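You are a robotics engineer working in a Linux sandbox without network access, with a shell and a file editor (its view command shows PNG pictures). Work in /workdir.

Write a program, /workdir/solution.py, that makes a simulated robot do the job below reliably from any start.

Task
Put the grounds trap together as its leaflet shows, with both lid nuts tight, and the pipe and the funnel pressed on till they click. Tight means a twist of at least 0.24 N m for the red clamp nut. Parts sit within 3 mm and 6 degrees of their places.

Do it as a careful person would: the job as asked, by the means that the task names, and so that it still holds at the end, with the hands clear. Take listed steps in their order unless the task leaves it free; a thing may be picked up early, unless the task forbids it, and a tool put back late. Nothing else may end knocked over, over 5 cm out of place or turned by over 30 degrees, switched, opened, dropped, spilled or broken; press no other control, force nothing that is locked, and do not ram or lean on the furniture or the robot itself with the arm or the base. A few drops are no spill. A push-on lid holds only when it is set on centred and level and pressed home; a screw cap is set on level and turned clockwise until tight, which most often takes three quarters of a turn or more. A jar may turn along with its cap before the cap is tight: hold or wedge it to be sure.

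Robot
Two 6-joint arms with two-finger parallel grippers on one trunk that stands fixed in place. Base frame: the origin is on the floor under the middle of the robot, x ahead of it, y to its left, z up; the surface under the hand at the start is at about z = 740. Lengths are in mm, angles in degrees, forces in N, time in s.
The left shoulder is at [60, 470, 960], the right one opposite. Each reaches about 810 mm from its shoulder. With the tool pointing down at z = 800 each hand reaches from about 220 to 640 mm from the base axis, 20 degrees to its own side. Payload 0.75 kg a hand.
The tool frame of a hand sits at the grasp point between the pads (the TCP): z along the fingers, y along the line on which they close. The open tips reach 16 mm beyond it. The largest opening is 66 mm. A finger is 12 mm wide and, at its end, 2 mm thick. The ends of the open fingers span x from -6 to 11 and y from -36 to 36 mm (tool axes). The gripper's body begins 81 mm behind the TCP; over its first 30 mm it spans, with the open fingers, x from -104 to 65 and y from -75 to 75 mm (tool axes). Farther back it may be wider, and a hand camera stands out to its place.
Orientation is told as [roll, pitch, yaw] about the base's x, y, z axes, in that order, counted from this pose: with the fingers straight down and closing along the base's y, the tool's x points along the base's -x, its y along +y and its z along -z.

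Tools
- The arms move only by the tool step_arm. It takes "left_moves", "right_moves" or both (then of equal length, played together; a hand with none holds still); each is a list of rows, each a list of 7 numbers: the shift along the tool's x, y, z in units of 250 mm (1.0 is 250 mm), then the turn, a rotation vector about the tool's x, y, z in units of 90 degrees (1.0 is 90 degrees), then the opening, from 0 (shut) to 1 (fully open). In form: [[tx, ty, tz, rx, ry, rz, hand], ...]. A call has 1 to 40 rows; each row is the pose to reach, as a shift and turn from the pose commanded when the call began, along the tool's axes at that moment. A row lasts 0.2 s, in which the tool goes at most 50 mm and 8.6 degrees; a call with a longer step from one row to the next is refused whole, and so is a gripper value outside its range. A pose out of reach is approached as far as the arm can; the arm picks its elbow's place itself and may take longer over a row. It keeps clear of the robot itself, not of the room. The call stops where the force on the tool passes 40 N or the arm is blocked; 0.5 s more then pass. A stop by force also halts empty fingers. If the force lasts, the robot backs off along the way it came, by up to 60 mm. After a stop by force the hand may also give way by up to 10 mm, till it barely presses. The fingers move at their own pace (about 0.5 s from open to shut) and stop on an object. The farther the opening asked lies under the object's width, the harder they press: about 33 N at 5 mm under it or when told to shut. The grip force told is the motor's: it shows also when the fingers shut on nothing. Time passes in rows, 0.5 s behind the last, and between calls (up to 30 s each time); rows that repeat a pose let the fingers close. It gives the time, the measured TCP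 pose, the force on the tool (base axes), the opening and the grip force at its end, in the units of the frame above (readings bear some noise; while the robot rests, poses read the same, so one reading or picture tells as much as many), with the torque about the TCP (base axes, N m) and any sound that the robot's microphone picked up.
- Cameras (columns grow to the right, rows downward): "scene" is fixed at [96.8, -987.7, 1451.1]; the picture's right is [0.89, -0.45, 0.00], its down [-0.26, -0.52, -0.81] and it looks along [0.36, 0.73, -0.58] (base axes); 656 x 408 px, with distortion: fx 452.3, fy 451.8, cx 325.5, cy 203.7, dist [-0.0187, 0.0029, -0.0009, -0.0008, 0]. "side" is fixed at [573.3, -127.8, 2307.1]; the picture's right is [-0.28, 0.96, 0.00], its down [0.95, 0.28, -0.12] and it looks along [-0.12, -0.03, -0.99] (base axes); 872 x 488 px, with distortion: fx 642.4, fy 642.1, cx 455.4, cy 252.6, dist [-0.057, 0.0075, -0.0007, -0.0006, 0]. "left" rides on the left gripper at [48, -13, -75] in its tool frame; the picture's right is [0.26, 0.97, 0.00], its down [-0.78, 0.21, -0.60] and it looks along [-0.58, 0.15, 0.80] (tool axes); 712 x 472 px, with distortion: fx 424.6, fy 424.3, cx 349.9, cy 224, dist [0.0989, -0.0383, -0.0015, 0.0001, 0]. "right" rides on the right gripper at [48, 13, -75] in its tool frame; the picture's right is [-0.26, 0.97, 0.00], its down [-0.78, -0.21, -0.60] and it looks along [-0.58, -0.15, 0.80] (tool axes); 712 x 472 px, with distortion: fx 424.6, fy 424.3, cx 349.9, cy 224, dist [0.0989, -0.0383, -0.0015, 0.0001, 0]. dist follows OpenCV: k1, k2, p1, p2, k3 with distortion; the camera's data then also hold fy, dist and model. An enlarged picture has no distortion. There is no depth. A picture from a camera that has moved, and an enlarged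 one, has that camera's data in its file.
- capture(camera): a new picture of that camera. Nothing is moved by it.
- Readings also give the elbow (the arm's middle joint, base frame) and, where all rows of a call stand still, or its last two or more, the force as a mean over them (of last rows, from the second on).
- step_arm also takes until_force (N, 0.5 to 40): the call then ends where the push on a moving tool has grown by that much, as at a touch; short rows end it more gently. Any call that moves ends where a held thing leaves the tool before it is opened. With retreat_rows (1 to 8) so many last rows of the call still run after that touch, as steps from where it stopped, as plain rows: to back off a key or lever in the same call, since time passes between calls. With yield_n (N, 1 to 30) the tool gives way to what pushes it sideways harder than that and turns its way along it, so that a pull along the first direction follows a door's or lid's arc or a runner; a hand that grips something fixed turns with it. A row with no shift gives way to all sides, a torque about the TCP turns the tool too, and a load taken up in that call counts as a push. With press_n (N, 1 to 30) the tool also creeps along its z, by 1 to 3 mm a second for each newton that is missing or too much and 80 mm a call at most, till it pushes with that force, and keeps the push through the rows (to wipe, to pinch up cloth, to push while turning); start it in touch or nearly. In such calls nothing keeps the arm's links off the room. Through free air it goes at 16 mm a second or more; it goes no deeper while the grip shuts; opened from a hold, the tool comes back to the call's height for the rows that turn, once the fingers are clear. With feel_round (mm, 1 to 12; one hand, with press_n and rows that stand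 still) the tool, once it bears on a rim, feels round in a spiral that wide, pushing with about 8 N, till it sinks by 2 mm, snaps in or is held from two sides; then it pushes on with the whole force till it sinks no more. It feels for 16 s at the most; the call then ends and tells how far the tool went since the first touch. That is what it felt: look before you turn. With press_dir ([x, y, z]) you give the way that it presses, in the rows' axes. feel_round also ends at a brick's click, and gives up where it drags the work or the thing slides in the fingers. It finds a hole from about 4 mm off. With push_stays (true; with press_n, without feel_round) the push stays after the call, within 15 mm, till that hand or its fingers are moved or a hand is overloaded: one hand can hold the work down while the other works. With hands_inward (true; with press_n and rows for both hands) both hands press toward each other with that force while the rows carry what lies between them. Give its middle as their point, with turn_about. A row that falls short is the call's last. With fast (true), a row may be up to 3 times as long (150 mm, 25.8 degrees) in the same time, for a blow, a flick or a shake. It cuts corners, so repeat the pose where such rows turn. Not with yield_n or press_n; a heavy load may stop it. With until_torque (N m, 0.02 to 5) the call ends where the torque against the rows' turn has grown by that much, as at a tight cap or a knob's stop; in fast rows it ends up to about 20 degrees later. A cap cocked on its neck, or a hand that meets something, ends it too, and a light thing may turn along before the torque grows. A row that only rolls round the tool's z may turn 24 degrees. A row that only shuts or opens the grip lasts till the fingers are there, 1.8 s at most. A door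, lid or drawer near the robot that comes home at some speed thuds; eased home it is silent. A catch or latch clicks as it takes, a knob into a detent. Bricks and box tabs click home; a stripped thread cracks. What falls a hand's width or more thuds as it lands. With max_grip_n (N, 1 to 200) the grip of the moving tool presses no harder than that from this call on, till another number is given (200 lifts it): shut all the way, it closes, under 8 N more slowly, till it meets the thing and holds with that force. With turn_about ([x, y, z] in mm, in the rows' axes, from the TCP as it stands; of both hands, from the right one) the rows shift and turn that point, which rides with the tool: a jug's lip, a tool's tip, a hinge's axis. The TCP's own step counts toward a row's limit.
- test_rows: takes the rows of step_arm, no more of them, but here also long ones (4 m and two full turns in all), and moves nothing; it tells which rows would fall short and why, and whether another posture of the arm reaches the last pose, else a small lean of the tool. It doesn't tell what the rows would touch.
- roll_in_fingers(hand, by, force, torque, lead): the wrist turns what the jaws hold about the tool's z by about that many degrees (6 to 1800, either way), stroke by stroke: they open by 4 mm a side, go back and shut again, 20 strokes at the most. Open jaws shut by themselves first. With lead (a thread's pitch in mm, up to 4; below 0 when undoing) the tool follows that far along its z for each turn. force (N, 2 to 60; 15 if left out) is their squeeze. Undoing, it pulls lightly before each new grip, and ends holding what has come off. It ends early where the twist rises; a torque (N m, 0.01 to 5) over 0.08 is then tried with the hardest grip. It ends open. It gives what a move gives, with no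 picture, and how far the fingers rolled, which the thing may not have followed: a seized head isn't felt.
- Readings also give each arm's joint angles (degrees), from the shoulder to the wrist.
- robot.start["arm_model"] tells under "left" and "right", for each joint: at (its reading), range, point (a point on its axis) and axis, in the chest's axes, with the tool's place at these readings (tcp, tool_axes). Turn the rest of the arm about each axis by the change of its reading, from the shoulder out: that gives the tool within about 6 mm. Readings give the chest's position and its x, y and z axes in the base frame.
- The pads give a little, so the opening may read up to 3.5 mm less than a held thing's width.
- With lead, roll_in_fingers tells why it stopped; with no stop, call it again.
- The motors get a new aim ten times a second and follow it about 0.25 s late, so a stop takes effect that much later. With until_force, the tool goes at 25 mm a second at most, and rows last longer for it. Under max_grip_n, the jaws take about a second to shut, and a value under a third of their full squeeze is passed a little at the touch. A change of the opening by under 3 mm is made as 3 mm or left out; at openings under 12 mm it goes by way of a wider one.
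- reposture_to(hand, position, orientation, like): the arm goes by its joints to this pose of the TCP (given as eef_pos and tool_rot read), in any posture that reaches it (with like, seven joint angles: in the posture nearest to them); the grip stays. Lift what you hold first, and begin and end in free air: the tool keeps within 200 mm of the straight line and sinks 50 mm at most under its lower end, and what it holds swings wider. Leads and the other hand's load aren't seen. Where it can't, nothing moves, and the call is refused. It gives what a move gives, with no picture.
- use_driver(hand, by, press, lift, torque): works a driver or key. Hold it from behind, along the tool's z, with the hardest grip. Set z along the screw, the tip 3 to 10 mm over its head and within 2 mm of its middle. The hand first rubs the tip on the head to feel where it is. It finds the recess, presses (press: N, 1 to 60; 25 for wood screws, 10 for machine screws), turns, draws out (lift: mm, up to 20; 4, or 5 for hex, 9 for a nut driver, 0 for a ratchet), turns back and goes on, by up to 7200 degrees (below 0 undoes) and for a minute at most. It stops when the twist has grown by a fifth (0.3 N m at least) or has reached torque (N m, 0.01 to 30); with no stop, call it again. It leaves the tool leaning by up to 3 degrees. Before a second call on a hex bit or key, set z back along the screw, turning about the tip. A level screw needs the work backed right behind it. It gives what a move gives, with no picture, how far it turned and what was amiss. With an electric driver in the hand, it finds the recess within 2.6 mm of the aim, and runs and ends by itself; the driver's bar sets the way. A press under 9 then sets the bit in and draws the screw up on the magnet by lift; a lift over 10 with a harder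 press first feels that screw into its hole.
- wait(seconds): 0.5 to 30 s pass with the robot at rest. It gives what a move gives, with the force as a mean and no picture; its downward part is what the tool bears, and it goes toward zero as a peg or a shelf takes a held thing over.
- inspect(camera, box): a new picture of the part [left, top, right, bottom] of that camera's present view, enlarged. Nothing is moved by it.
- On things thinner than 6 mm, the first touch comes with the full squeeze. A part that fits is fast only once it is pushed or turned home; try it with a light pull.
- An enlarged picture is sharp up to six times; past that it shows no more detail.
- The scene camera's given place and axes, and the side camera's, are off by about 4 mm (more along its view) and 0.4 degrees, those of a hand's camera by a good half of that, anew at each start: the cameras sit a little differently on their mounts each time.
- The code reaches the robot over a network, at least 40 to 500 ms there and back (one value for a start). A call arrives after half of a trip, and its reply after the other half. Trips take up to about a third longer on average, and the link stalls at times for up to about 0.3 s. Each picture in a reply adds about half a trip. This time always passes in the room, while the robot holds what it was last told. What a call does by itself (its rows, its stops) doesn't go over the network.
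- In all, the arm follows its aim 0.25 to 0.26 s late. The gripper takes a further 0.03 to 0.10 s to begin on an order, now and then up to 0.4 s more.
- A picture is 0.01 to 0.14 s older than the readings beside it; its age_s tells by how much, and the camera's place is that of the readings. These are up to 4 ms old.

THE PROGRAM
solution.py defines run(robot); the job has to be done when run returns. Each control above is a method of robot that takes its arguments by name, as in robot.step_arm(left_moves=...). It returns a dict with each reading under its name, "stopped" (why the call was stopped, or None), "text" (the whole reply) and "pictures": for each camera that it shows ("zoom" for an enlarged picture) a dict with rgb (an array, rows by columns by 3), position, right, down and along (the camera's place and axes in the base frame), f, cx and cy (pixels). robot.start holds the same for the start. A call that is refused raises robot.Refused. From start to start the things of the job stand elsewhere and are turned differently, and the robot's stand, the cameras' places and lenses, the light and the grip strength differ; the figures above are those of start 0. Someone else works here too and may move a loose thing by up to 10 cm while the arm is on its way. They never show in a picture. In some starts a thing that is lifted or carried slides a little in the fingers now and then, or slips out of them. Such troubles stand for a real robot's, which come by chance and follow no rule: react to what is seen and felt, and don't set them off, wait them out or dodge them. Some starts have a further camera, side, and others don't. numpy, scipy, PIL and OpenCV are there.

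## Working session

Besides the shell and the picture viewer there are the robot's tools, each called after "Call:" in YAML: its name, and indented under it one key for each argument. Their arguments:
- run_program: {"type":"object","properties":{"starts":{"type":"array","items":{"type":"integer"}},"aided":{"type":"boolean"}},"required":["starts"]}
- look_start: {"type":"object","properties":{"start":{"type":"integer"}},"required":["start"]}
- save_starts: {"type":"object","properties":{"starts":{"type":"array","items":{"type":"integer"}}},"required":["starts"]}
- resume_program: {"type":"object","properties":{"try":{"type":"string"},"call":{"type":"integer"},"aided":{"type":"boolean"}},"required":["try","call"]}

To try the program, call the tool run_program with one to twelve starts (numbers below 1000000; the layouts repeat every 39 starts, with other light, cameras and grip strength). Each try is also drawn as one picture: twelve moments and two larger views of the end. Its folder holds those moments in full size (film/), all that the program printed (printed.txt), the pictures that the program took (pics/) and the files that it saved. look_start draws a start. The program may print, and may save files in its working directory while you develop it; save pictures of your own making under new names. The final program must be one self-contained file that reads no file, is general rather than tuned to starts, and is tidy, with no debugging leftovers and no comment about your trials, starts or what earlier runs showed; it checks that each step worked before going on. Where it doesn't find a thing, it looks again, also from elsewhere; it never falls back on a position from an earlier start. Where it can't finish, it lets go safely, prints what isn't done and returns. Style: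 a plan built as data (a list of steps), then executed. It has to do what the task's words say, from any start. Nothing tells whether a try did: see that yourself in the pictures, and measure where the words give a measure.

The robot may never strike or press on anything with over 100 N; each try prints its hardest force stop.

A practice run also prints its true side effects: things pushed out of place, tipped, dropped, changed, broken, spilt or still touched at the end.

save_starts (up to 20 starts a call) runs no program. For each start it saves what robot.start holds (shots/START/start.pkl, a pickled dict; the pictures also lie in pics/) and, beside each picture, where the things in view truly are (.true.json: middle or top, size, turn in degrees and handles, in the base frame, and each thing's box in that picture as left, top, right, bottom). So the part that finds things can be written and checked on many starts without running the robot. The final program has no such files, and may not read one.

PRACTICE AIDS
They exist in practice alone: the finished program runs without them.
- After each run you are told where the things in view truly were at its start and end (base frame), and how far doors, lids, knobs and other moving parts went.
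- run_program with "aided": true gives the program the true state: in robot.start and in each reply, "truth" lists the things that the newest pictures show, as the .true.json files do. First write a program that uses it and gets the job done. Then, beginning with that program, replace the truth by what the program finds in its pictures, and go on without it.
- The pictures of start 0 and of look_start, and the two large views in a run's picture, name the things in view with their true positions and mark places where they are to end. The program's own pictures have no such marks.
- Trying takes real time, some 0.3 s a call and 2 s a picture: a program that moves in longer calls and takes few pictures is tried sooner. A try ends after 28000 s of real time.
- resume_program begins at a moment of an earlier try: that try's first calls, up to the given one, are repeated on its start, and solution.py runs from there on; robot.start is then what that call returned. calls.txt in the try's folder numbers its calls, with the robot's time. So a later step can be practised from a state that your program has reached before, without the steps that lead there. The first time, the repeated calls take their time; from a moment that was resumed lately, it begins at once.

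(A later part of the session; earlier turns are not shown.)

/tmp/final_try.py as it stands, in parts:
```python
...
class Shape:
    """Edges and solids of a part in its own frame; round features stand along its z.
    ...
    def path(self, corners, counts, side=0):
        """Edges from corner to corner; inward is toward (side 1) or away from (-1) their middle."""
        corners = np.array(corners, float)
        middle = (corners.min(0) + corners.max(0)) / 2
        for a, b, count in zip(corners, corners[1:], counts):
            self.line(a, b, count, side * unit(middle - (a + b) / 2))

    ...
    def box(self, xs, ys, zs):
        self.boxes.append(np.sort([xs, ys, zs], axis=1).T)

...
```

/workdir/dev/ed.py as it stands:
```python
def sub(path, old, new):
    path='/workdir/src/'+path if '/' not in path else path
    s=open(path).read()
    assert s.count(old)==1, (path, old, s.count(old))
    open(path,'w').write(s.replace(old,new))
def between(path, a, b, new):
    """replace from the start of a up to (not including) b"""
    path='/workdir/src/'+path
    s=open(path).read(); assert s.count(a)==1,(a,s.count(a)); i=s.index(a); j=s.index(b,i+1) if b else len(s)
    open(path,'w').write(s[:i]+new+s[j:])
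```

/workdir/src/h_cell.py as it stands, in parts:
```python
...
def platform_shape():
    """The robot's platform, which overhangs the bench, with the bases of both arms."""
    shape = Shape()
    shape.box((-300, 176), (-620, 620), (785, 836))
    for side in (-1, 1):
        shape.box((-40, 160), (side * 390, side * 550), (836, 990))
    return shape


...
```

View /workdir/start0/pics/000_scene.png

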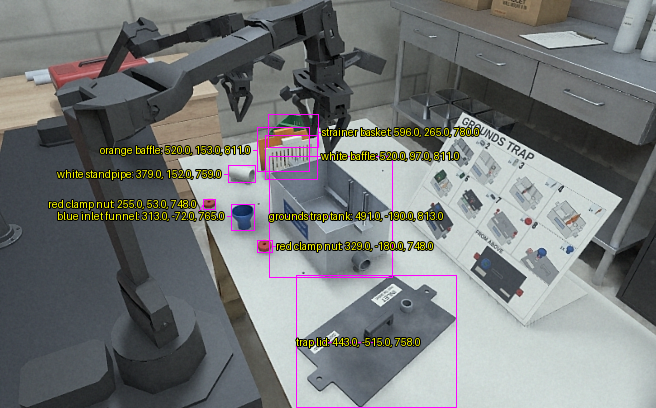

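```bash
cd /workdir && python3 - <<'E'
import sys; sys.path.insert(0,'dev')
from ed import *
sub('h_cell.py','''    """The robot's platform, which overhangs the bench, with the bases of both arms."""
    shape = Shape()
    shape.box((-300, 176), (-620, 620), (785, 836))
''','''    """The robot's platform, which overhangs the bench, with the bases of both arms and the room behind them."""
    shape = Shape()
    shape.box((-300, 182), (-620, 620), (785, 842))
    shape.box((-300, -170), (-300, 300), (836, 1400))
''')
E
cat dev/fakeall.sh; (SEED=5 dev/fakeall.sh > /tmp/fakeall5.txt 2>&1 &) ; sleep 1; cat src/j_hand.py
```

```text
#!/bin/bash
cd /workdir; export OMP_NUM_THREADS=1 OPENBLAS_NUM_THREADS=1
L=${@:-$(seq 0 38)}
echo $L | xargs -n1 -P2 python3 dev/fake.py 2>&1 | sort -n


# ----------------------------------------------------------------------------------------------
# Picking and placing; a hold is an arm with one of a part's grips, and costs say how awkward it is
# ----------------------------------------------------------------------------------------------

STANDOFF, LIFT, MARGIN, REGRIP = 65.0, 40.0, 18.0, 8.0


def backed(T, distance):
    """A tool pose, or many, drawn back along the fingers."""
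    return T @ pose(-Z * distance)


def reach_costs(arm, poses, lift):
    """How awkward each tool pose is to reach, to back off from and to lift from; infinite where it can't be."""
    costs, upright = np.full(poses.shape[:-2], np.inf), poses[..., 2, 2] < -0.38
    some = poses[upright]
    spare = arm.joints_for(np.array([some, backed(some, STANDOFF), pose(Z * lift) @ some]))[1].min(0)
    lean = np.degrees(np.arccos(np.minimum(-some[:, 2, 2], 1)))
    costs[upright] = lean / 10 + np.select([spare > 0, spare > -18], [8 / (1 + np.abs(spare) / 8), 40 - spare], np.inf)
    return costs


def room_costs(cell, arm, opening, poses, solids):
    """How cramped the hand is at each tool pose, on its way there, and on its way up from there."""
    around = np.array([poses, backed(poses, 30), backed(poses, STANDOFF), pose(Z * LIFT) @ poses])
    room = cell.hand_clearance(arm, around, opening, solids, table=False).reshape(around.shape[:-2]).min(0)
    lowest = poses[..., 2, 3] + (poses[..., 2, :3] @ arm.hand_points(opening).T).min(-1)
    return np.where((room < 2) | (lowest < TABLE - 2), np.inf, 40 / np.maximum(room, 2) + 3 * np.maximum(TABLE + 2.5 - lowest, 0))


def tool_costs(cell, arm, opening, poses, lift, solids):
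    costs = reach_costs(arm, poses, lift)
    good = np.isfinite(costs)
    if good.any():
        costs[good] += room_costs(cell, arm, opening, poses[good], solids)
    return costs


def grip_costs(cell, part, T, lift=LIFT, solids=None):
    """The cost of each arm, grip and turn for a part at pose T."""
    poses = T @ part.turns[None] @ part.grips[:, None]
    solids = cell.solids(part) if solids is None else solids
    return np.array([tool_costs(cell, arm, part.opening, poses, lift, solids) for arm in cell.arms.values()])


def rough_costs(cell, part, poses, lift=LIFT, seat=None):
    """The cost of each hold for a part at each of many poses, by reach and by the room at a seat in the tank."""
    holds, costs = part.turns[None, ::len(part.turns) // 12 or 1] @ part.grips[:, None], []
    for arm in cell.arms.values():
        room = np.zeros(holds.shape[:2])
        if seat is not None:
            key = arm.name, seat.tobytes()
            if key not in part.rooms:
                part.rooms[key] = room_costs(cell, arm, part.opening, cell.tank.T @ seat @ holds, [cell.tank])
            room = for_fitting(part, part.rooms[key].T).T
        each, good = np.full((len(poses), *room.shape), np.inf), np.isfinite(room)
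        each[:, good] = reach_costs(arm, np.array(poses)[:, None] @ holds[good], lift) + room[good]
        costs.append(each.min(2))
    return np.stack(costs, 1)


def fitting_costs(cell, part, tanks):
    """The cost of each hold for fitting a part, with the tank at each of many poses."""
    return np.min([rough_costs(cell, part, tanks @ seat, part.entry + 25, seat) for seat in part.seats], axis=0)


def for_fitting(part, costs):
    """A nut can only be turned in a grip along its axis."""
    if 'nut' in part.name:
        costs[..., 1:] = np.inf
    return costs


def seat_costs(cell, part):
    """The cost of each hold for fitting a part."""
    costs = [grip_costs(cell, part, cell.seat(part, seat), part.entry + 15).min(2) for seat in part.seats]
    return for_fitting(part, np.min(costs, axis=0))


def come_to(cell, arm, part, hold, doubt):
    """Bring the open hand before a part and look at it, from farther off if need be; tells if it lies as was thought."""
    planned, edge_on, arm.asked = part.T @ hold, 'baffle' in part.name, OPEN
    if not edge_on:
        cell.travel(arm, arm.joints_for(backed(planned, STANDOFF))[0])
    cell.beliefs.loosen(part, doubt)
    seen = not edge_on and part in cell.look([arm.name], [part])
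    if not seen:
        cell.park(arm.other)
        cell.watch(arm, [part], anew=not edge_on)
        if part not in cell.look([arm.name], [part], part.corners()):
            raise Missing(part)
    if norm(gap(planned, part.T @ hold)[0]) > 15:
        return False
    if not seen:
        cell.travel(arm, arm.joints_for(backed(part.T @ hold, STANDOFF))[0])
    return True


def take(cell, part, onward):
    """Pick a part up so that it can go on; onward holds the later cost of each hold. Tells whether that worked."""
    part.refresh()
    costs = grip_costs(cell, part, part.T) + onward[..., None]
    if np.isinf(costs.min()):
        raise Trouble(f'no way to grip the {part.name}')
    side, grip, turn = np.unravel_index((costs + cell.whim * cell.dice.random(costs.shape)).argmin(), costs.shape)
    arm, hold = list(cell.arms.values())[side], part.turns[turn] @ part.grips[grip]
    lean = 2 * ('baffle' in part.name)
    if not come_to(cell, arm, part, hold, np.array([2.2, 2.2, 0, lean, lean, 1]) * (not part.holder)):
        return False
    grasp, arm.asked = part.T @ hold, part.opening
    arm.move(backed(grasp, 32), tolerance=2.5)
    arm.move(grasp, step=8, tolerance=1.2)
    arm.grip(0)
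    dbg('grasp', part.name, arm.name, grip, turn, 'miss', np.r_[gap(grasp, arm.tool())], 'open', arm.opening, 'cost %.1f' % costs.min())
    if abs(arm.opening + 1 - part.width) > 4:
        arm.grip(part.opening)
        arm.move(backed(grasp, STANDOFF))
        raise Missing(part)
    off = inv(arm.tool()) @ grasp
    in_hand = pose(off[:3, 3] * (1, 0, 1), rot(Y * rotvec(off)[1])) @ inv(part.grips[grip])
    rise = LIFT + (part.entry if part.holder else 0)
    part.taken_from = part.taken_from if part.holder else part.T
    part.put(in_hand, [0.8, 0.4, 0.8, 0.6, 1.2, 0.6], holder=arm, pivot=part.grips[grip][:3, 3])
    arm.held = part
    arm.move(shifted(arm.tool(), Z * rise), step=8)
    return True


def draw_back(arm, distance=STANDOFF):
    arm.follow(arm.path_to(backed(arm.tool(), distance), 8), free=False)
    arm.resync()


def release(arm):
    if norm(arm.force) > 5:
        arm.ease()
    arm.held.refresh()
    arm.grip(arm.held.opening)
    arm.held = None


def put_down(cell, arm, T):
    """Set the part in a hand down at T or a turn of it."""
    part = arm.held
    poses, hover = T @ part.turns @ inv(part.value), 28 if 'baffle' in part.name else 10
    goal = poses[tool_costs(cell, arm, part.opening, poses, LIFT, cell.solids()).argmin()]
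    cell.travel(arm, arm.joints_for(shifted(goal, Z * LIFT))[0])
    arm.move(shifted(goal, Z * hover), step=10, tolerance=2.5)
    arm.feel(shifted(goal, -Z * 2), 1.5, 8)
    dbg('put down', arm.reply['stopped'] is not None, np.r_[gap(goal, arm.tool())], 'F', arm.force)
    placed = goal @ part.value
    release(arm)
    may_roll = abs(placed[2, 2]) < 0.5
    part.rest(shifted(placed, (part.T - placed)[:3, 3] * (1, 1, 0)), 7 if may_roll else 2)
    draw_back(arm)


def room_for_tank(poses, points):
    """The distance of each point from the tank, as a filled box with its lugs, at each of the poses."""
    x, y = np.abs((points[:, :2] - poses[:, None, :2, 3]) @ poses[:, :2, :2]).transpose(2, 0, 1)
    return np.minimum(*(np.hypot(np.maximum(x - length, 0), np.maximum(y - width, 0)) for length, width in ((140, 85), (172, 18))))


def free_spots(cell, part, way):
    """Poses in which a part could rest on the table, and how far each is from a way of the tank."""
    step = 25 if norm(part.high) < 60 else 35
    places = np.array([(x, y, TABLE) for x in range(225, 640, step) for y in range(-640, 720, step)], float)
    layings = part.layings(45 if part.high[0] < 100 else 20)
    spots = np.array([shifted(laying, place) for place in places[cell.on_bench(places)] for laying in layings])
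    spots = spots[cell.on_bench(placed(spots, part.points), 12).all(1)]
    spots = spots[cell.clearance(placed(spots, part.points), cell.solids(part), table=False) > 20]
    room = np.full(len(spots), np.inf)
    for T in way:
        clear = room > MARGIN
        gaps = room_for_tank(T[None], placed(spots[clear], part.points).reshape(-1, 3))
        room[clear] = np.minimum(room[clear], gaps.reshape(-1, len(part.points)).min(1))
    return spots, room


def regripped(goal, costs):
    """What each hold costs on to goal, if the part may be set down and gripped anew at spots with these costs."""
    for _ in range(3 * bool(len(costs))):
        goal = np.minimum(goal, (costs + (costs + goal).min((1, 2), keepdims=True)).min(0) + REGRIP)
    return goal


def stopover(cell, part, now, goal, way=()):
    """The spot on the table that is next on the best way from the holds of now to those of goal, and its costs.

    If the tank is to slide along a way, the part has to rest once where it is clear of that.
    """
    slid = cell.trap_at(way[-1]) if len(way) else []
    spots, room = free_spots(cell, part, way)
    clear = room > MARGIN + 6
    far = (np.linalg.norm(spots[:, :3, 3] - part.T[:3, 3], axis=1) / 200 + np.clip(7 - room / 12, 0, 5))[:, None, None]
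    costs, checked = rough_costs(cell, part, spots) + 3.5, set()
    for _ in range(200 if clear.any() else 0):
        rest = (costs + regripped(goal, costs[clear])).min((1, 2))
        aside = (costs + rest[:, None, None])[clear].min(0) + REGRIP
        rest = np.where(clear, rest, (costs + regripped(aside, costs)).min((1, 2)))
        totals = (now + costs + far).min((1, 2)) + rest
        best = totals.argmin()
        if np.isinf(totals[best]):
            break
        if best in checked:
            return spots[best], costs[best]
        costs[best] = grip_costs(cell, part, spots[best], solids=cell.solids(part) + slid * int(clear[best])).min(2)
        checked.add(best)
    return None


def pair_nuts(cell, tank):
    """Give each nut the stud on its own side, with the tank at a pose."""
    one, other = cell.parts['first nut'], cell.parts['second nut']
    sides = (one.centre() - other.centre())[1] * (tank @ (one.seats[0] - other.seats[0]))[1, 3]
    if sides < 0 and not one.holder and not other.holder:
        one.seats, other.seats = other.seats, one.seats


def holder_of(cell, part):
    return next((arm for arm in cell.arms.values() if arm.held is part), None)


def move_on(cell, part, goal, way=()):
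    """Take a part to its next stopover; tells whether there is one."""
    stop = stopover(cell, part, grip_costs(cell, part, part.T).min(2), goal, way)
    dbg('stopover', part.name, part.centre(), stop and (apply(stop[0], part.middle), stop[0][:3, 2]))
    if stop and take(cell, part, stop[1]):
        put_down(cell, holder_of(cell, part), stop[0])
    return bool(stop)


def loose_parts(cell):
    return [part for part in cell.known() if part is not cell.tank and not part.holder and 'baffle' not in part.name]


def hemmed_parts(cell):
    """The loose parts that no hand could take even if the other loose ones were gone."""
    loose = loose_parts(cell)
    return [part for part in loose if np.isinf(grip_costs(cell, part, part.T, solids=cell.solids(*loose)).min())]


def make_room(cell, part):
    """Move aside a loose part that lies close to another, as if the tank were to come there; tells if there was one."""
    here = [flat(*part.centre()[:2], TABLE, 90)]
    return any(other is not part and room_for_tank(np.array(here), apply(other.T, other.points)).min() == 0
               and move_on(cell, other, seat_costs(cell, other), here)
               for other in sorted(loose_parts(cell), key=lambda other: norm(other.centre() - part.centre())))


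def fetch(cell, part):
    """Get a part into a hand that can fit it, setting it down on the way as often as that takes."""
    for _ in range(9):
        part.refresh()
        goal = seat_costs(cell, part)
        if np.isfinite(grip_costs(cell, part, part.T).min(2) + goal).any():
            if take(cell, part, goal):
                return holder_of(cell, part)
        elif part in hemmed_parts(cell) or not (move_on(cell, part, goal) or make_room(cell, part)):
            break
    raise Trouble(f'the {part.name} cannot be brought into a good grip')
```

```bash
cd /workdir && cat src/m_steps.py
```

```text
# ----------------------------------------------------------------------------------------------
# The steps of the job
# ----------------------------------------------------------------------------------------------

SLIP = np.array([1.5, 0.1, 1.5, 0.2, 2.0, 0.2])  # how far a part may have slid in the fingers
SNUG, TIGHT = 0.15, 0.35  # twists on a nut, N m


def find_tank(cell):
    for arm in cell.arms.values():
        cell.park(arm)
    search(cell, [cell.tank], doubt=30)


def viewpoints(cell, arm, part, distances):
    options = cell.vantages(arm, part.centre(), distances, (45, 60, 75))
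    return [q for q in options if abs(q[3]) < 60 and arm.tool(q)[2, 3] > TABLE + 200]


def study(cell, arm, part, options):
    """View a part from three of the postures, which are to differ as much as they can."""
    cell.park(arm.other)
    visited, views = [arm.parked], 0
    while views < 3 and len(visited) <= min(len(options), 7):
        visited.append(max(options, key=lambda q: min(norm((q - at) * (2, 2, 2, 1, 1, 0.5)) for at in visited)))
        cell.travel(arm, visited[-1])
        views += part in cell.look([arm.name], [part])
    if views < min(len(options) // 2, 3):
        raise Missing(part)


def calibrate(cell):
    """Learn each arm's errors from views of the tank, and of the lid as well if the tank stands far off."""
    for arm in cell.arms.values():
        options = viewpoints(cell, arm, cell.tank, (300, 370))
        if len(options) < 7:
            search(cell, [cell.lid], doubt=30)
            study(cell, arm, cell.lid, viewpoints(cell, arm, cell.lid, (300, 370)))
            options += viewpoints(cell, arm, cell.tank, range(440, 730, 70))
        study(cell, arm, cell.tank, options)


def find_parts(cell):
    search(cell, [part for part in cell.parts.values() if not part.known])


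def find_leaflet(cell):
    """The leaflet stands somewhere behind the parts and faces the robot; if it isn't seen, all that room is shunned."""
    leaflet, places = cell.leaflet, itertools.product((70, 130, 190), range(-580, -360, 70), [0], (-104, -90, -76))
    poses = [cell.bench @ flat(*place) for place in places]
    for y, arm in itertools.product((-490, -380, -600), reversed(cell.arms.values())):
        options = cell.vantages(arm, apply(cell.bench, (230, y, 130)), (560, 640), (45, 50))
        options = [q for q in options if (arm.tool(q) @ arm.mount)[:3, 2] @ cell.bench[:3, 0] > 0.4]
        if options:
            cell.park(arm.other)
            cell.travel(arm, min(options, key=lambda q: abs(q[3])))
            try_poses(cell, *cell.views([arm.name]), leaflet, poses, 25)
        if leaflet.known:
            break
    dbg('leaflet', leaflet.known, apply(leaflet.T, (0, 94, 0)), yaw_of(leaflet.T))
    unseen = fixture(cell.bench, (120, 400), (-780, -170), (0, 280))
    cell.fixtures['leaflet'] = Ghost(leaflet.shape, leaflet.T @ pose(-30 * Y)) if leaflet.known else unseen


def approach(cell, arm):
    """Carry the part in a hand over its seat; gives the tool's pose for any height of the part above it."""
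    part = arm.held
    ways = [seat @ turn for seat in part.seats for turn in part.turns]
    poses = np.array([cell.seat(part, way) for way in ways]) @ inv(part.value)
    costs = tool_costs(cell, arm, part.opening, poses, part.entry + 15, cell.solids())
    if np.isinf(costs.min()):
        raise Trouble(f'the {part.name} cannot be fitted in this grip')
    if 'nut' in part.name:
        costs += np.abs(arm.joints_for(poses)[0][:, 5] + ROLL_RANGE - 25)
    part.way = ways[costs.argmin()]

    def at(height):
        return shifted(cell.seat(part, part.way), Z * height) @ inv(part.value)
    cell.travel(arm, arm.joints_for(at(max(part.entry, RIM - part.seats[0][2, 3]) + 22))[0])
    return at


def bases(cell):
    """The parts that tell where the seats are."""
    return [cell.tank] + [cell.lid] * cell.lid.fitted


def look_at_seat(cell, part, margin):
    """Look at a part and its seat with both hands' cameras; gives the parts that were found."""
    part.refresh()
    around = np.vstack([part.corners(), part.corners(cell.seat(part, part.way))])
    found = cell.look(cell.arms, bases(cell) + [part], np.vstack([around - margin, around + margin]))
    if not found.keys() & bases(cell):
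        cell.beliefs.loosen(cell.tank, 8 * NUDGE)
    return found


def line_up(cell, arm, at, anew):
    """Bring the part in a hand just over its seat, watched by both hands' cameras."""
    part, seated = arm.held, arm.joints_for(at(0))[0]
    sweep = [seated + np.eye(6)[5] * roll for roll in (range(0, 360, 60) if 'nut' in part.name else [0])]
    watch = partial(cell.watch, arm.other, [part, bases(cell)[-1]], sweep)
    arm.move(at(part.entry + 8), step=12)
    watch(anew)
    cell.beliefs.loosen(part, SLIP * (1 + anew))
    cell.beliefs.loosen(cell.tank, NUDGE * (1 + anew))
    looks = 0
    for _ in range(6):
        part.refresh()
        before, found = at(part.entry), look_at_seat(cell, part, 20)
        seen = part in found and (part.round or arm.other.name in found[part])
        if not seen:
            cell.beliefs.loosen(part, 2.5 * SLIP)
        if not seen or len(found) == 1:
            watch(True)
            continue
        looks, change = looks + 1, np.abs(apply(before - at(part.entry), part.feet())).max()
        shift, turn = gap(at(part.entry + 5), arm.tool())
        dbg('lined up', 'change %.1f' % change, 'miss', shift, turn, 'doubt', cell.beliefs.doubt(part, bases(cell)[-1], part.T[:3, 3]).round(2).tolist())
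        if norm(shift[:2]) > 2.5 or abs(shift[2]) > 2.5 or norm(turn) > 1:
            arm.move(at(part.entry + 5), step=5)
        if looks > 1 and change < 1:
            return
    if not found.keys() & bases(cell):
        raise Missing(cell.tank)
    raise Trouble(f'the {part.name} could not be seen over its seat')


def height_over(arm, at):
    return gap(at(0), arm.tool())[0][2]


def lower(arm, at):
    """Lower the part in a hand till it bears on something; gives its height above its seat."""
    part = arm.held
    entered = arm.aim(at(part.entry - 1), part.feet())
    first = list(arm.q + np.outer(np.arange(1, 7) / 4, entered - arm.q))
    dbg('aimed', np.r_[gap(at(part.entry - 1), arm.tool(entered))])
    for height, step in ((part.entry - 16, 1.5), (7, 5)) if part.entry > 30 else ():
        if arm.feel(at(height), step, 10, first) or height_over(arm, at) > height + 4:
            return height_over(arm, at)
        first = []
    if part.name == 'basket':
        arm.move(at(5))
        arm.aim(at(0), part.feet())
    arm.feel(at(-4), 1.3, 8, first)
    return height_over(arm, at)


def settles(cell, arm, at):
    """Lower the part in a hand, feeling round if it bears on a rim; tells whether it has come to its seat."""
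    part, arm.sounds = arm.held, ''
    height, slack = lower(arm, at), 6 if part.round else 3.5
    dbg('lowered', part.name, np.r_[gap(at(0), arm.tool())], 'F', arm.force, tru(cell, part))
    if height > slack and part.entry < 30:
        arm.feel_round(10)
        dbg('felt', part.name, np.r_[gap(at(0), arm.tool())], 'F', arm.force, txt(arm), tru(cell, part))
    return height_over(arm, at) < slack


def on_stud(cell, part):
    """Whether the nut in a hand is seen to be over the end of its stud; None if it isn't seen."""
    cell.beliefs.loosen(part, SLIP)
    if part not in look_at_seat(cell, part, 20):
        return None
    off = gap(cell.seat(part, part.way), part.T)[0]
    dbg('nut seen', off)
    return bool(off[2] < part.entry - 2.3 and norm(off[:2]) < 3)


def catches(cell, arm, at):
    """Set the nut in a hand on its stud and give it a first turn; tells whether it has caught the thread."""
    part = arm.held
    lower(arm, at)
    dbg('lowered', part.name, np.r_[gap(at(0), arm.tool())], 'F', arm.force, tru(cell, part))
    if not on_stud(cell, part):
        arm.feel_round(10)
        dbg('felt', part.name, np.r_[gap(at(0), arm.tool())], 'F', arm.force, txt(arm), tru(cell, part))
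        arm.resync()
        if on_stud(cell, part) is False:
            return False
    start, jammed = arm.q[5], arm.roll(ROLL_RANGE, press_n=4, until_torque=SNUG)
    dbg('first turn', '%.0f %.0f' % (start, arm.q[5]), arm.tool()[:3, 3] - at(0)[:3, 3], 'F', arm.force, arm.torque.round(2).tolist(), txt(arm), tru(cell, part))
    if jammed:
        arm.roll(max(start - 20, -ROLL_RANGE))
    return not jammed


def seat_part(cell, part, goes_in):
    """Fetch a part and offer it to its seat till it goes in; gives the arm that still holds it."""
    arm = holder_of(cell, part) or fetch(cell, part)
    checkpoint(cell, 'holding ' + part.name)
    at = approach(cell, arm)
    for tries in range(5):
        line_up(cell, arm, at, tries > 0)
        if goes_in(cell, arm, at):
            return arm
        arm.ease()
        arm.follow(arm.path_to(shifted(arm.tool(), Z * (part.entry + 18 - height_over(arm, at))), 5), free=False)
        arm.resync()
    raise Trouble(f'the {part.name} does not go into its place')


def expect_seated(cell, part, slack=1.0):
    """Believe a part to be in its seat, give or take the play that it has there."""
    play = 2.5 if part.name == 'basket' else 1
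    lean = 1.5 if 'baffle' in part.name or part.name in ('standpipe', 'funnel') else 0.3
    seat = inv(cell.tank.locate()[0]) @ cell.seat(part, part.way)
    part.put(seat, slack * np.array([play, play, 0.6, lean, lean, play / 2]), cell.tank, part.middle)


def seen_in_seat(cell, arm, part):
    """Look for a part at its seat, if need be from elsewhere and with more leeway."""
    arm.grip(OPEN)
    for tries in range(4):
        expect_seated(cell, part, 1 if tries < 2 else 5)
        if tries:
            cell.watch((arm, arm.other)[tries % 2], [part], anew=True)
        found = look_at_seat(cell, part, 40)
        if part in found and len(found) > 1:
            return True
    return False


def confirm(cell, arm, part):
    """Make sure by eye that a part sits in its place."""
    if not seen_in_seat(cell, arm, part):
        raise Missing(part, 'is not in its place')
    seat = cell.seat(part, part.way)
    off, turn = part.centre() - apply(seat, part.middle), gap(seat, part.T)[1]
    dbg('confirm', part.name, inv(seat)[:3, :3] @ off, turn, tru(cell, part))
    if norm(off[:2]) > (2.2 if part.name == 'basket' else 4) or off[2] > 2.2 or norm(turn[:2] if part.round else turn) > 4:
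        raise Trouble(f'the {part.name} sits {norm(off):.1f} mm off its place')
    part.fitted = True


def set_in(cell, part):
    """Set a part into its place, where its own weight holds it."""
    arm = seat_part(cell, part, settles)
    release(arm)
    expect_seated(cell, part)
    draw_back(arm)
    confirm(cell, arm, part)


def press_with_tips(arm, part):
    """Set both fingertips into the mouth of a part and push it down."""
    draw_back(arm)
    part.refresh()
    goal = pose(part.centre() + Z * part.middle[2], arm.tool()[:3, :3]) @ pose((-8, 0, -15))
    arm.move(shifted(goal, Z * 16), tolerance=2.5)
    arm.grip(part.width - 20)
    arm.move(shifted(goal, Z * 5), tolerance=1)
    arm.feel(shifted(goal, -Z * 16), 1.5, 7)
    dbg('tips', np.r_[gap(goal, arm.tool())], arm.force, arm.opening)
    snapped = arm.push(32, 12)
    dbg('pushed', snapped, np.r_[gap(goal, arm.tool())], arm.force, arm.opening)
    arm.grip(part.width - 24)
    return snapped


def press_on(cell, part):
    """Press a part onto its spigot till it snaps; the pipe is turned end for end if it doesn't."""
    arm = seat_part(cell, part, settles)
    snapped = arm.push(34, 10)
    dbg('pushed in grip', snapped, tru(cell, part))
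    release(arm)
    expect_seated(cell, part)
    snapped = snapped or press_with_tips(arm, part)
    draw_back(arm)
    dbg('pressed', snapped, tru(cell, part))
    if not snapped:
        if part.name == 'standpipe':
            part.seats = [pose((SPIGOT_X, 0, SPIGOT_FOOT)) @ part.stands[int(part.way[2, 2] > 0)]]
        raise Trouble(f'the {part.name} did not click')
    part.fitted = True


def straddle(cell, arm, part, across=0.0):
    """Set the open fingers round a nut on its stud, so far across the pads, with the wrist rolled all the way back."""
    q = arm.joints_for(cell.seat(part, part.way) @ part.grips[0] @ pose(-2 * Z))[0]
    q[5], arm.asked = -ROLL_RANGE, part.opening
    goal = arm.tool(q) @ pose(-X * across)
    if not arm.in_step:
        arm.grip(part.opening)
        arm.resync()
    if norm(gap(goal, arm.tool())[0]) > 20:
        cell.park(arm.other)
        cell.travel(arm, arm.joints_for(backed(goal, STANDOFF))[0])
        arm.move(backed(goal, 30), tolerance=2.5)
    arm.roll(-ROLL_RANGE, max_grip_n=200)
    shift, turn = gap(goal, arm.tool())
    if norm(shift * (1, 1, 0.7)) > 2.2 or norm(turn[:2]) > 1.5:
        arm.move(goal, step=8, tolerance=1.2)
    dbg('straddle', shift, turn, np.r_[gap(goal, arm.tool())])


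def wind(cell, arm, part):
    """Run a nut down its stud in a light grip, then tighten it slowly in a firm one; tells whether it got tight."""
    snug = False
    for _ in range(14):
        straddle(cell, arm, part, 2 * snug)
        arm.asked = 0
        if snug:
            stopped = arm.roll(arm.q[5] + 45, 1.2, max_grip_n=200, until_torque=TIGHT)
        else:
            stopped = arm.roll(ROLL_RANGE, 9.5, max_grip_n=14, until_torque=SNUG)
        dbg('stroke', 't%.0f' % arm.reply['time'], '%.0f' % arm.q[5], arm.opening, 'F', arm.force, arm.torque.round(2).tolist(), txt(arm), tru(cell, part))
        if arm.opening < part.width - 7:
            raise Missing(part, 'is not on its stud')
        twisted = 'torque' in str(stopped)
        if snug and twisted:
            return True
        snug = twisted
    return False


def screw_on(cell, part):
    if part.holder is cell.tank:
        arm = list(cell.arms.values())[seat_costs(cell, part).min(1).argmin()]
    else:
        pair_nuts(cell, cell.tank.T)
        arm = seat_part(cell, part, catches)
        release(arm)
        expect_seated(cell, part)
        checkpoint(cell, 'nut on stud')
    tight = wind(cell, arm, part)
    arm.grip(part.opening)
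    draw_back(arm)
    if not tight:
        raise Trouble(f'the {part.name} does not come tight')
    confirm(cell, arm, part)


def withdraw(cell):
    for arm in cell.arms.values():
        cell.park(arm)


PLAN = [
    ('find the tank', find_tank, None),
    ('calibrate the arms', calibrate, None),
    ('find the parts', find_parts, None),
    ('find the leaflet', find_leaflet, None),
    ('bring the tank within reach', bring_tank, None),
    ('press the standpipe on', press_on, 'standpipe'),
    ('slide the white baffle in', set_in, 'white baffle'),
    ('slide the orange baffle in', set_in, 'orange baffle'),
    ('set the basket in', set_in, 'basket'),
    ('put the lid on', set_in, 'lid'),
    ('tighten the first nut', screw_on, 'first nut'),
    ('tighten the second nut', screw_on, 'second nut'),
    ('press the funnel on', press_on, 'funnel'),
    ('take the hands away', withdraw, None),
]


def free_hands(cell):
    """Take the empty hands out of whatever they are in."""
    for arm in cell.arms.values():
        if not arm.held:
            if arm.asked == 0:
                arm.grip(arm.opening + 16)
            if cell.hand_clearance(arm, arm.tool(), OPEN, cell.solids()) < 10:
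                draw_back(arm)
        arm.resync()


def put_back(cell):
    for arm in cell.arms.values():
        if arm.held:
            put_down(cell, arm, arm.held.taken_from)


def find_again(cell, part):
    """Find a part that has gone missing: in its seat if it was last over the tank, else on the bench."""
    tank, last, axis = cell.tank, part.centre(), part.T[:3, 2]
    arm = min(cell.arms.values(), key=lambda arm: norm(arm.tool()[:3, 3] - last))
    if part is tank or room_for_tank(tank.T[None], last[None]) > 0 or not seen_in_seat(cell, arm, part):
        search(cell, [part], np.r_[last[:2], TABLE], 30 if cell.bench is None else 8)
        if part.name == 'standpipe' and part.T[:3, 2] @ axis < -0.5:
            part.rest(part.T @ part.stands[1], 2)


def recover(cell, trouble, tries):
    """Prepare for another try; if troubles go on, put down what is held and look the bench over."""
    free_hands(cell)
    cell.beliefs.loosen(cell.tank, 3 * NUDGE)
    if isinstance(trouble, Missing):
        find_again(cell, trouble.part)
    if cell.bench is not None:
        if tries in (4, 7):
            put_back(cell)
            search(cell, loose_parts(cell))
        find_parts(cell)
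        if np.isinf(job_costs(cell, cell.tank.T[None])[0]) or (tries > 1 and hemmed_parts(cell)):
            put_back(cell)
            bring_tank(cell)


def carry_out(cell, step, part):
    """Do one step, trying again after troubles; tells whether it got done."""
    trouble = None
    for tries in range(10):
        cell.whim = 2.5 * min(tries, 5)
        try:
            if trouble:
                recover(cell, trouble, tries)
            step(cell, *[cell.parts[part]] if part else [])
            return True
        except TROUBLES as problem:
            trouble = problem
            print(problem)
            dbg('TROUBLE', repr(problem), '' if isinstance(problem, Trouble) else _tb.format_exc())
    return False


def let_go(cell):
    """Put down what is held, and take the hands away, as far as that can be done."""
    for action in (free_hands, put_back, free_hands, withdraw):
        with contextlib.suppress(*TROUBLES):
            action(cell)


def run(robot):
    cell = Cell(robot)
    for index, (_, step, part) in enumerate(PLAN):
        if not carry_out(cell, step, part):
            let_go(cell)
            print('Not done:', '; '.join(title for title, _, _ in PLAN[index:]))
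            return
    print('The grounds trap is put together.')
```

```bash
cd /workdir && cat dev/head.py && cat src/i_find.py src/k_tank.py
```

```text
import sys as _sys, types as _types
__name__ = 'sol'
_m = _sys.modules['sol'] = _types.ModuleType('sol')
def _get(n, _g=globals()):
    if n in _g: return _g[n]
    raise AttributeError(n)
_m.__getattr__ = _get


# ----------------------------------------------------------------------------------------------
# Finding parts whose place isn't known
# ----------------------------------------------------------------------------------------------

class Levelled(View):
    """A view redrawn as a plan of the level at some height: what lies there keeps its shape anywhere."""

    CORNER, SIZE, GRID = np.array([140.0, -800.0]), (340, 780), 2.0

    def __init__(self, view, height):
        self.level = height
        grid = np.stack(np.meshgrid(*map(np.arange, self.SIZE)), -1) * self.GRID + self.CORNER
        pixels = view.project(np.dstack([grid, np.full(grid.shape[:2], height)]))
        rgb = cv2.remap(cv2.GaussianBlur(view.rgb, (0, 0), 0.6), pixels.astype(np.float32), None, cv2.INTER_LINEAR)
        super().__init__({'rgb': rgb, 'f': 250, 'cx': 0, 'cy': 0}, lambda: (view.T, None))
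        self.free, self.grain = view.shows(pixels).astype(np.uint8), view.grain

    def project(self, points):
        rays = points - self.eye()
        return ((self.eye() + rays * (self.level - self.eye()[2]) / rays[..., 2:])[..., :2] - self.CORNER) / self.GRID

    def shows(self, pixels):
        return np.ones(pixels.shape[:-1], bool)

    def patches(self, tint, least):
        """The middles of the patches of a colour that cover at least so many square mm."""
        seen = self.tones[self.free > 0]
        colour = self.tones[..., 1:] - np.median(seen[seen[:, 0] >= np.median(seen[:, 0])], axis=0)[1:]
        along = colour @ unit(np.array(tint))
        mask = (along > 0.45 * norm(tint)) & (along > 0.93 * np.linalg.norm(colour, axis=2)) & (self.free > 0)
        mask = cv2.morphologyEx(mask.astype(np.uint8), cv2.MORPH_CLOSE, np.ones((5, 5), np.uint8))
        _, _, stats, middles = cv2.connectedComponentsWithStats(mask)
        return middles[1:][stats[1:, cv2.CC_STAT_AREA] * self.GRID ** 2 > least] * self.GRID + self.CORNER

    def squares(self, size):
        """The middles of the squares of a grid that the view reaches into."""
        places = np.argwhere(self.free)[::20, ::-1] * self.GRID + self.CORNER
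        return np.unique(np.rint(places / size), axis=0) * size


def may_lie(cell, part, T):
    """Whether a part can rest at T: on the bench or the lid, and off the other parts."""
    points = apply(T, 0.8 * part.points + 0.2 * part.middle)
    points[:, 2] = part.corners(T)[:, 2].min() + 2
    others = [other for other in cell.known() if other.name not in (part.name, 'standpipe') and other.holder is not part]
    others += [body for name, body in cell.fixtures.items() if name != ('rack' if 'baffle' in part.name else part.name)]
    if points[0, 2] > TABLE + RIM:
        borne = cell.clearance(points.mean(0, keepdims=True) - 5 * Z, [cell.lid]) < 0
    else:
        borne = cell.bench is None or cell.on_bench(points, -45).all()
    return borne and cell.clearance(points, others, table=False) > 0


def sightings(cell, view, part, floor, count=4):
    """Poses on a level floor in which the edges of a part agree best with a view."""
    radius = norm(part.high[:2])
    plan = Levelled(view, floor + (np.median(part.points[:, 2]) if radius > 50 else 20))
    if plan.free.sum() < 500:
        return []
    blur = 2 + int(radius > 50)
    places = plan.squares(150) if part.tint is None else plan.patches(part.tint, radius ** 2 / 3)
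    span, found = int((80 if part.tint is None else 0.6 * radius) / blur / plan.GRID) + 1, []
    for place, laying in itertools.product(places, part.layings(min(700 / radius, 15))):
        T = shifted(laying, (*place, floor))
        trace = Trace(plan, Ghost(part.shape, T))
        some = slice(None, None, len(trace.points) // 120 + 1)
        score = plan.sweep(trace.pixels[some], trace.normals[some], trace.lengths[some], span, blur)
        v, u = np.unravel_index(score.argmax(), score.shape)
        found.append((score[v, u], shifted(T, np.array([u - span, v - span, 0]) * blur * plan.GRID)))
    poses = []
    for _, T in sorted(found, key=lambda entry: -entry[0])[:150]:
        fresh = all(norm(apply(T, part.middle) - apply(other, part.middle)) > 12 or abs(T[:3, 2] @ other[:3, 2]) < 0.8
                    for other in poses)
        if len(poses) < count and fresh and may_lie(cell, part, T) and looks_plain(view, part, T):
            poses.append(T)
    return poses


def looks_plain(view, part, T):
    """Whether a part without a tint shows no colour at T."""
    colours = view.sample(view.tones, view.project(apply(T, 0.6 * part.points + 0.4 * part.middle)))[:, 1:]
    return part.tint is not None or np.median(np.linalg.norm(colours, axis=1)) < 0.11


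def try_poses(cell, view, part, poses, doubt):
    """Believe in that one of the poses which a view bears out best, if any does; gives its lead over the next."""
    beliefs, results = cell.beliefs, []
    start = beliefs.save()
    for T in poses:
        part.rest(T, doubt, 4)
        match = beliefs.lock(view, part, cell.screens())
        seen = Trace(view, part, cell.screens()).seen
        dbg('  try', part.name, T[:2, 3], '%.0f' % yaw_of(T), 'match %.2f seen %.0f' % (match, seen))
        if match > part.sure and seen > 4 * norm(part.high[:2]) and may_lie(cell, part, part.T):
            results.append(((match - part.sure + 0.02) * seen, beliefs.save()))
        beliefs.restore(start)
    results.sort(key=lambda entry: -entry[0])
    part.known = bool(results)
    if results:
        beliefs.restore(results[0][1])
    part.refresh()
    view.refresh()
    return results[0][0] - max([0] + [merit for merit, _ in results[1:]]) if results else 0


def spot(cell, camera, view, part, doubt):
    """Look for a part in a view, and make sure of it in an enlarged one; of a white part, from elsewhere."""
    floors = [TABLE] + [TABLE + LID_TOP] * (cell.lid.fitted and part.tint is not None)
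    if not try_poses(cell, view, part, [T for floor in floors for T in sightings(cell, view, part, floor)], doubt):
        return
    half_turn = [part.T @ flat(0, 0, 0, 180)] if len(part.turns) == 1 else []
    if not half_turn:
        if part.tint is None:
            arm = min(cell.arms.values(), key=lambda arm: norm(arm.links.shoulder - part.centre()))
            cell.park(arm.other)
            cell.watch(arm, [part], anew=True)
            camera = arm.name
        view, = cell.views([camera], part.corners())
    part.known = try_poses(cell, view, part, [part.T] + half_turn, doubt) > (12 if half_turn else 5 if part.tint else 25)


def stations(cell, near):
    """Cameras to search with, one after the other; hand cameras are brought over a part of the bench."""
    targets = [(480, -90), (480, 140), (420, 400), (420, -330), (270, 170), (270, -90), (290, 450), (600, 300), (330, -520)]
    targets = [np.array([x, y, TABLE]) for x, y in targets]
    if near is not None:
        targets = [near] + sorted(targets, key=lambda target: norm(target - near))
    for turn, elevations in enumerate(((75, 85), (50, 60))):
        for target in targets:
            for arm in sorted(cell.arms.values(), key=lambda arm: norm(arm.links.shoulder - target) * (1 - 2 * turn)):
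                options = [] if arm.held else cell.vantages(arm, target, (400, 440), elevations)
                options = [q for q in options if arm.tool(q)[2, 3] > TABLE + 220]
                if options and (cell.bench is None or cell.on_bench(target, -60)):
                    cell.park(arm.other)
                    arm.asked = OPEN
                    cell.travel(arm, min(options, key=lambda q: norm((q - arm.parked) * (1, 1, 1, 1, 1, 0.3))))
                    yield arm.name
                    break
        for arm in cell.arms.values():
            cell.park(arm)
        yield from cell.cameras


def find_rack(cell, camera):
    """The white baffle stands in the rack next to the orange one; the two give the bench's frame."""
    orange, white = cell.parts['orange baffle'], cell.parts['white baffle']
    beside = [flat(*apply(orange.T, X * side * RACK_PITCH)[:2], orange.T[2, 3], yaw_of(orange.T)) for side in (-1, 1)]
    view, = cell.views([camera], np.vstack([white.corners(T) for T in beside]))
    white.known = try_poses(cell, view, white, beside, 3) > 20
    if white.known:
        across = orange.T[:3, 0] * np.sign((orange.centre() - white.centre()) @ orange.T[:3, 0])
        cell.set_bench(flat(*white.T[:2, 3], TABLE, np.degrees(np.arctan2(-across[0], across[1]))))


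def search(cell, parts, near=None, doubt=8):
    """Look from one place after the other till all the parts are found."""
    for part in parts:
        part.known = False
    for camera in stations(cell, near) if parts else ():
        view, = cell.views([camera])
        for part in parts:
            if not part.known and part.name != 'white baffle':
                spot(cell, camera, view, part, doubt)
            elif not part.known and cell.parts['orange baffle'].known:
                find_rack(cell, camera)
        for part in parts:
            part.known = part.known and bool(may_lie(cell, part, part.T))
        if all(part.known for part in parts):
            break
    if not all(part.known for part in parts):
        raise Trouble('could not find the ' + ', the '.join(part.name for part in parts if not part.known))


# ----------------------------------------------------------------------------------------------
# Sliding the tank to where the hands reach all its seats; it is too heavy to lift
# ----------------------------------------------------------------------------------------------

NUDGE = np.array([0.6, 0.6, 0, 0, 0, 0.15])  # how far a part may have shifted on the bench unnoticed
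SLIDE_FORCE, SLIDE_RADIUS, WALL_GRIP, STROKE = 11.0, 119.0, 112.0, 3.0
WALLS = ([((x, side * 84, WALL_GRIP), 0) for side in (-1, 1) for x in (-105, -75, -45, 17, 80, 105)]
         + [((side * 139, y, WALL_GRIP), 90) for side in (-1, 1) for y in (-42, 42)])


def passable(cell, poses):
    """Whether the tank stays on the bench and off what can't be moved aside."""
    stays = [*cell.fixtures.values(), *cell.hemmed] + [part for part in cell.known() if 'baffle' in part.name and not part.holder]
    outlines = [apply(body.T, corners_of(body.low, body.high)[[0, 2, 6, 4, 0]]) for body in stays]
    points = np.vstack([np.linspace(a, b, int(norm(a - b) / 22) + 2) for line in outlines for a, b in zip(line, line[1:])])
    poses = np.concatenate([cell.tank.T[None], poses])
    feet = placed(poses, corners_of((-140, -85, 0), (140, 85, 0))[::2])
    near = apply(inv(cell.bench), feet)[..., 0].min(1)
    good = (near > min(near[0] - 1, BENCH[0][0])) & cell.on_bench(feet, -40).all(1)
    good[0] = True
    room = room_for_tank(poses[good], points[(points[:, 0] > 170) & (np.abs(points[:, 1]) < 600)]).min(1)
    good[good] = room >= min(room[0] - 1, 14)
    return good[1:]


def in_the_way(cell, poses):
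    """How much there is to be moved aside, or stays hemmed in, with the tank at each of the poses."""
    costs = np.zeros(len(poses))
    for part in loose_parts(cell):
        room = room_for_tank(poses, apply(part.T, part.points)).min(1)
        costs += np.maximum(110 - room, 0) if part in cell.hemmed else (room < MARGIN) * (3 + (norm(part.high) / 40) ** 2)
    return costs


def job_costs(cell, poses):
    """How hard the rest of the job is with the tank at each of the poses."""
    costs, left = np.zeros(len(poses)), [part for part in cell.known() if part is not cell.tank and not part.fitted]
    for part in sorted(left, key=lambda part: ('baffle' not in part.name, len(part.turns))):
        live = np.isfinite(costs)
        now = np.minimum(rough_costs(cell, part, [part.T])[0], np.inf if 'baffle' in part.name else REGRIP + norm(part.high) / 3)
        costs[live] += (now + fitting_costs(cell, part, poses[live])).min((1, 2))
    costs[np.isfinite(costs)] += in_the_way(cell, poses[np.isfinite(costs)])
    return costs


class Chart:
    """The cost of the job with the tank at the poses of a grid on the bench: if it stays there, and at best."""

    FIRST, STEPS, SHAPE = np.array([-230, -520, 0]), np.array([15, 20, 10]), (28, 30, 36)

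    def __init__(self, cell):
        self.bench, places = cell.bench, self.FIRST + np.indices(self.SHAPE).reshape(3, -1).T * self.STEPS
        poses = np.array(spins(self.SHAPE[2]) * (self.SHAPE[0] * self.SHAPE[1]))
        poses[:, :2, 3] = places[:, :2]
        poses = cell.bench @ poses
        free, stay, toll = passable(cell, poses), np.full(len(poses), np.inf), np.full(len(poses), np.inf)
        stay[free], toll[free] = job_costs(cell, poses[free]), 0.4 + in_the_way(cell, poses[free]) / 15
        self.poses, self.stay, toll = poses.reshape(*self.SHAPE, 4, 4), stay.reshape(self.SHAPE), toll.reshape(self.SHAPE)
        self.moves = np.indices((3, 3, 3)).reshape(3, -1).T - 1
        self.best, before = self.stay, None
        while not np.array_equal(self.best, before):
            before, padded = self.best, np.pad(self.best, ((1, 1), (1, 1), (0, 0)), constant_values=np.inf)
            for move in self.moves[self.moves.any(1)]:
                self.best = np.minimum(self.best, np.roll(padded, move, (0, 1, 2))[1:-1, 1:-1] + toll * norm(move))

    def _index(self, T):
        local = inv(self.bench) @ T
        return (np.r_[local[:2, 3], yaw_of(local) % 360] - self.FIRST) / self.STEPS

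    def prospects(self, poses):
        """The best that can be had from each pose."""
        index, known = np.array([self._index(T) for T in poses]).T, np.isfinite(self.best)
        weight, total = (map_coordinates(layer, index, order=1, mode='grid-wrap')
                         for layer in (known.astype(float), np.where(known, self.best, 0)))
        return np.where(weight > 0.02, total / np.maximum(weight, 0.02) + 1 - weight, np.inf)

    def way_on(self, T):
        """The poses by which the tank would best go on from T."""
        index, way = np.rint(self._index(T)).astype(int), []
        while not way or self.best[tuple(index)] < self.stay[tuple(index)]:
            near = (index + self.moves) % self.SHAPE
            index = near[self.best[tuple(near.T)].argmin()]
            way.append(self.poses[tuple(index)])
        return way


def strokes(cell, chart):
    """Pulls and pushes on the walls, best first: the cost after each, the point, the wall's turn, the force, the way."""
    here, options = cell.tank.T, []
    for (point, yaw), side, angle in itertools.product(WALLS, (-90, 90), range(-45, 46, 15)):
        force = rot(Z * (yaw + side + angle))[:, 0]
        spin = np.cross(point, force)[2] / SLIDE_RADIUS ** 2
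        share = 5 / norm(force + spin * np.cross(Z, point))
        way = np.array(list(itertools.accumulate([here] + [flat(*force * share, np.degrees(spin * share))] * 30, np.matmul)))
        clear = int(np.cumprod(passable(cell, way)).sum())
        options += [(abs(angle) / 90, point, yaw, force, way[:count]) for count in range(4, clear + 1, 3)]
    ends = np.array([option[-1][-1] for option in options] + [here])
    costs = np.minimum(job_costs(cell, ends), chart.prospects(ends) + STROKE)
    return sorted([(cost + slant, *rest) for cost, (slant, *rest) in zip(costs, options)], key=lambda option: option[0])


def next_stroke(cell, chart, worst):
    """The best stroke that a hand can make, unless it leaves worst to do: the arm, its grip, the force, the way."""
    opening = cell.tank.drag_opening
    for cost, point, yaw, force, way in strokes(cell, chart):
        if cost >= worst:
            break
        grips = pose(point) @ np.array(grips_at(0, (0, -15, 15, -28, 28), (yaw, yaw + 180)))
        costs = [tool_costs(cell, arm, opening, way[0] @ grips, LIFT, cell.solids())
                 + reach_costs(arm, way[3::3, None] @ grips, LIFT).max(0) for arm in cell.arms.values()]
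        side, grip = np.unravel_index(np.argmin(costs), np.shape(costs))
        arm = list(cell.arms.values())[side]
        if costs[side][grip] < 30 and room_costs(cell, arm, opening, way[::3] @ grips[grip], cell.solids(cell.tank)).max() < 5:
            return arm, grips[grip], force * SLIDE_FORCE, way
    return None


def clear_way(cell, way):
    """Move the parts that lie in the tank's way, or couldn't be fitted from where they are once it has gone it."""
    for part in sorted(loose_parts(cell), key=lambda part: -norm(part.high)) * 5:
        goal, trap = fitting_costs(cell, part, way[-1:])[0], cell.trap_at(way[-1])
        later = grip_costs(cell, part, part.T, solids=cell.solids(part, cell.tank) + trap).min(2)
        blocks = room_for_tank(way, apply(part.T, part.points)).min() < MARGIN
        if (blocks or (later + goal).min() > 35) and not move_on(cell, part, goal, way) and blocks:
            move_on(cell, part, np.zeros(goal.shape), way)


def slide(cell, part, arm, grip, force, way):
    """Grip a part, draw it along a way on the bench with a force (in its own axes), and see where it has got to."""
    cell.park(arm.other)
    if not come_to(cell, arm, part, grip, NUDGE):
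        return
    way = part.T @ inv(way[0]) @ way
    arm.asked = part.drag_opening
    arm.move(backed(way[0] @ grip, 38), tolerance=2.5)
    arm.move(way[0] @ grip, step=8, tolerance=2.5)
    arm.grip(0)
    ramp = np.minimum(np.arange(1, len(way) + 1) / 3, 1)
    arm.follow(arm.joints_for(way @ grip)[0], free=False, forces=way[:, :3, :3] @ force * ramp[:, None])
    dbg('slid', part.name, arm.name, grip[:3, 3], force, len(way), 'miss', np.r_[gap(way[-1] @ grip, arm.tool())], 'F', arm.force, arm.opening)
    arm.ease()
    arm.grip(part.drag_opening)
    reached = min(way, key=lambda T: norm(gap(T @ grip, arm.tool())[0]))
    part.rest(shifted(reached, gap(reached @ grip, arm.tool())[0] * (1, 1, 0)), 5 + len(way) / 4, 2 + len(way) / 6)
    draw_back(arm)
    cell.watch(arm, [part])
    if part not in cell.look([arm.name], [part]):
        raise Missing(part)


def draw_near(cell, part):
    """Drag a part that can't be lifted where it lies to where it can."""
    moves = np.array(list(itertools.product(range(-180, 181, 30), range(-180, 181, 30), range(-60, 61, 20))))
    ends = np.array([shifted(turned(part.T, Z * yaw), (x, y, 0)) for x, y, yaw in moves])
    costs = rough_costs(cell, part, ends).min((1, 2)) + np.linalg.norm(moves * (1, 1, 2), axis=1) / 60
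    solids, grips = cell.solids(part), np.array(part.drags)
    for end in ends[costs.argsort()[:np.isfinite(costs).sum()]]:
        way = np.array([between(part.T, end, share) for share in np.linspace(0, 1, 25)])
        if cell.on_bench(end[:3, 3], 45) and cell.clearance(placed(way, part.points), solids, table=False).min() > 12:
            for arm in cell.arms.values():
                effort = sum(tool_costs(cell, arm, part.drag_opening, T @ grips, 0, solids) for T in way[::6])
                if np.isfinite(effort.min()) and np.isfinite(grip_costs(cell, part, end).min()):
                    return slide(cell, part, arm, grips[effort.argmin()], np.zeros(3), way)
    return None


def bring_tank(cell):
    for part in hemmed_parts(cell):
        if len(part.drags):
            draw_near(cell, part)
    stuck = []
    for count in range(10):
        cell.hemmed = hemmed_parts(cell) + stuck
        pair_nuts(cell, cell.tank.T)
        chart, cost = Chart(cell), job_costs(cell, cell.tank.T[None])[0]
        stroke = next_stroke(cell, chart, cost - STROKE - count)
        dbg('chart', cell.tank.T[:2, 3], '%.0f stay %.1f best %.1f' % (yaw_of(cell.tank.T), cost, chart.prospects([cell.tank.T])[0]),
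            'goal', chart.way_on(cell.tank.T)[-1][:2, 3], '%.0f' % yaw_of(chart.way_on(cell.tank.T)[-1]), stroke and (stroke[-1][-1][:2, 3], '%.0f' % yaw_of(stroke[-1][-1])))
        if stroke is None:
            break
        way = stroke[-1]
        if job_costs(cell, way[-1:])[0] > chart.prospects(way[-1:])[0] + STROKE:
            way = np.array([*way, *chart.way_on(way[-1])])
        pair_nuts(cell, way[-1])
        clear_way(cell, way)
        blocking = [part for part in loose_parts(cell) if room_for_tank(stroke[-1], apply(part.T, part.points)).min() < 5]
        stuck = stuck + blocking if blocking else []
        if not blocking:
            slide(cell, cell.tank, *stroke)
    if np.isinf(job_costs(cell, cell.tank.T[None])[0]):
        raise Trouble('the tank cannot be brought within reach')
    clear_way(cell, cell.tank.T[None])
```

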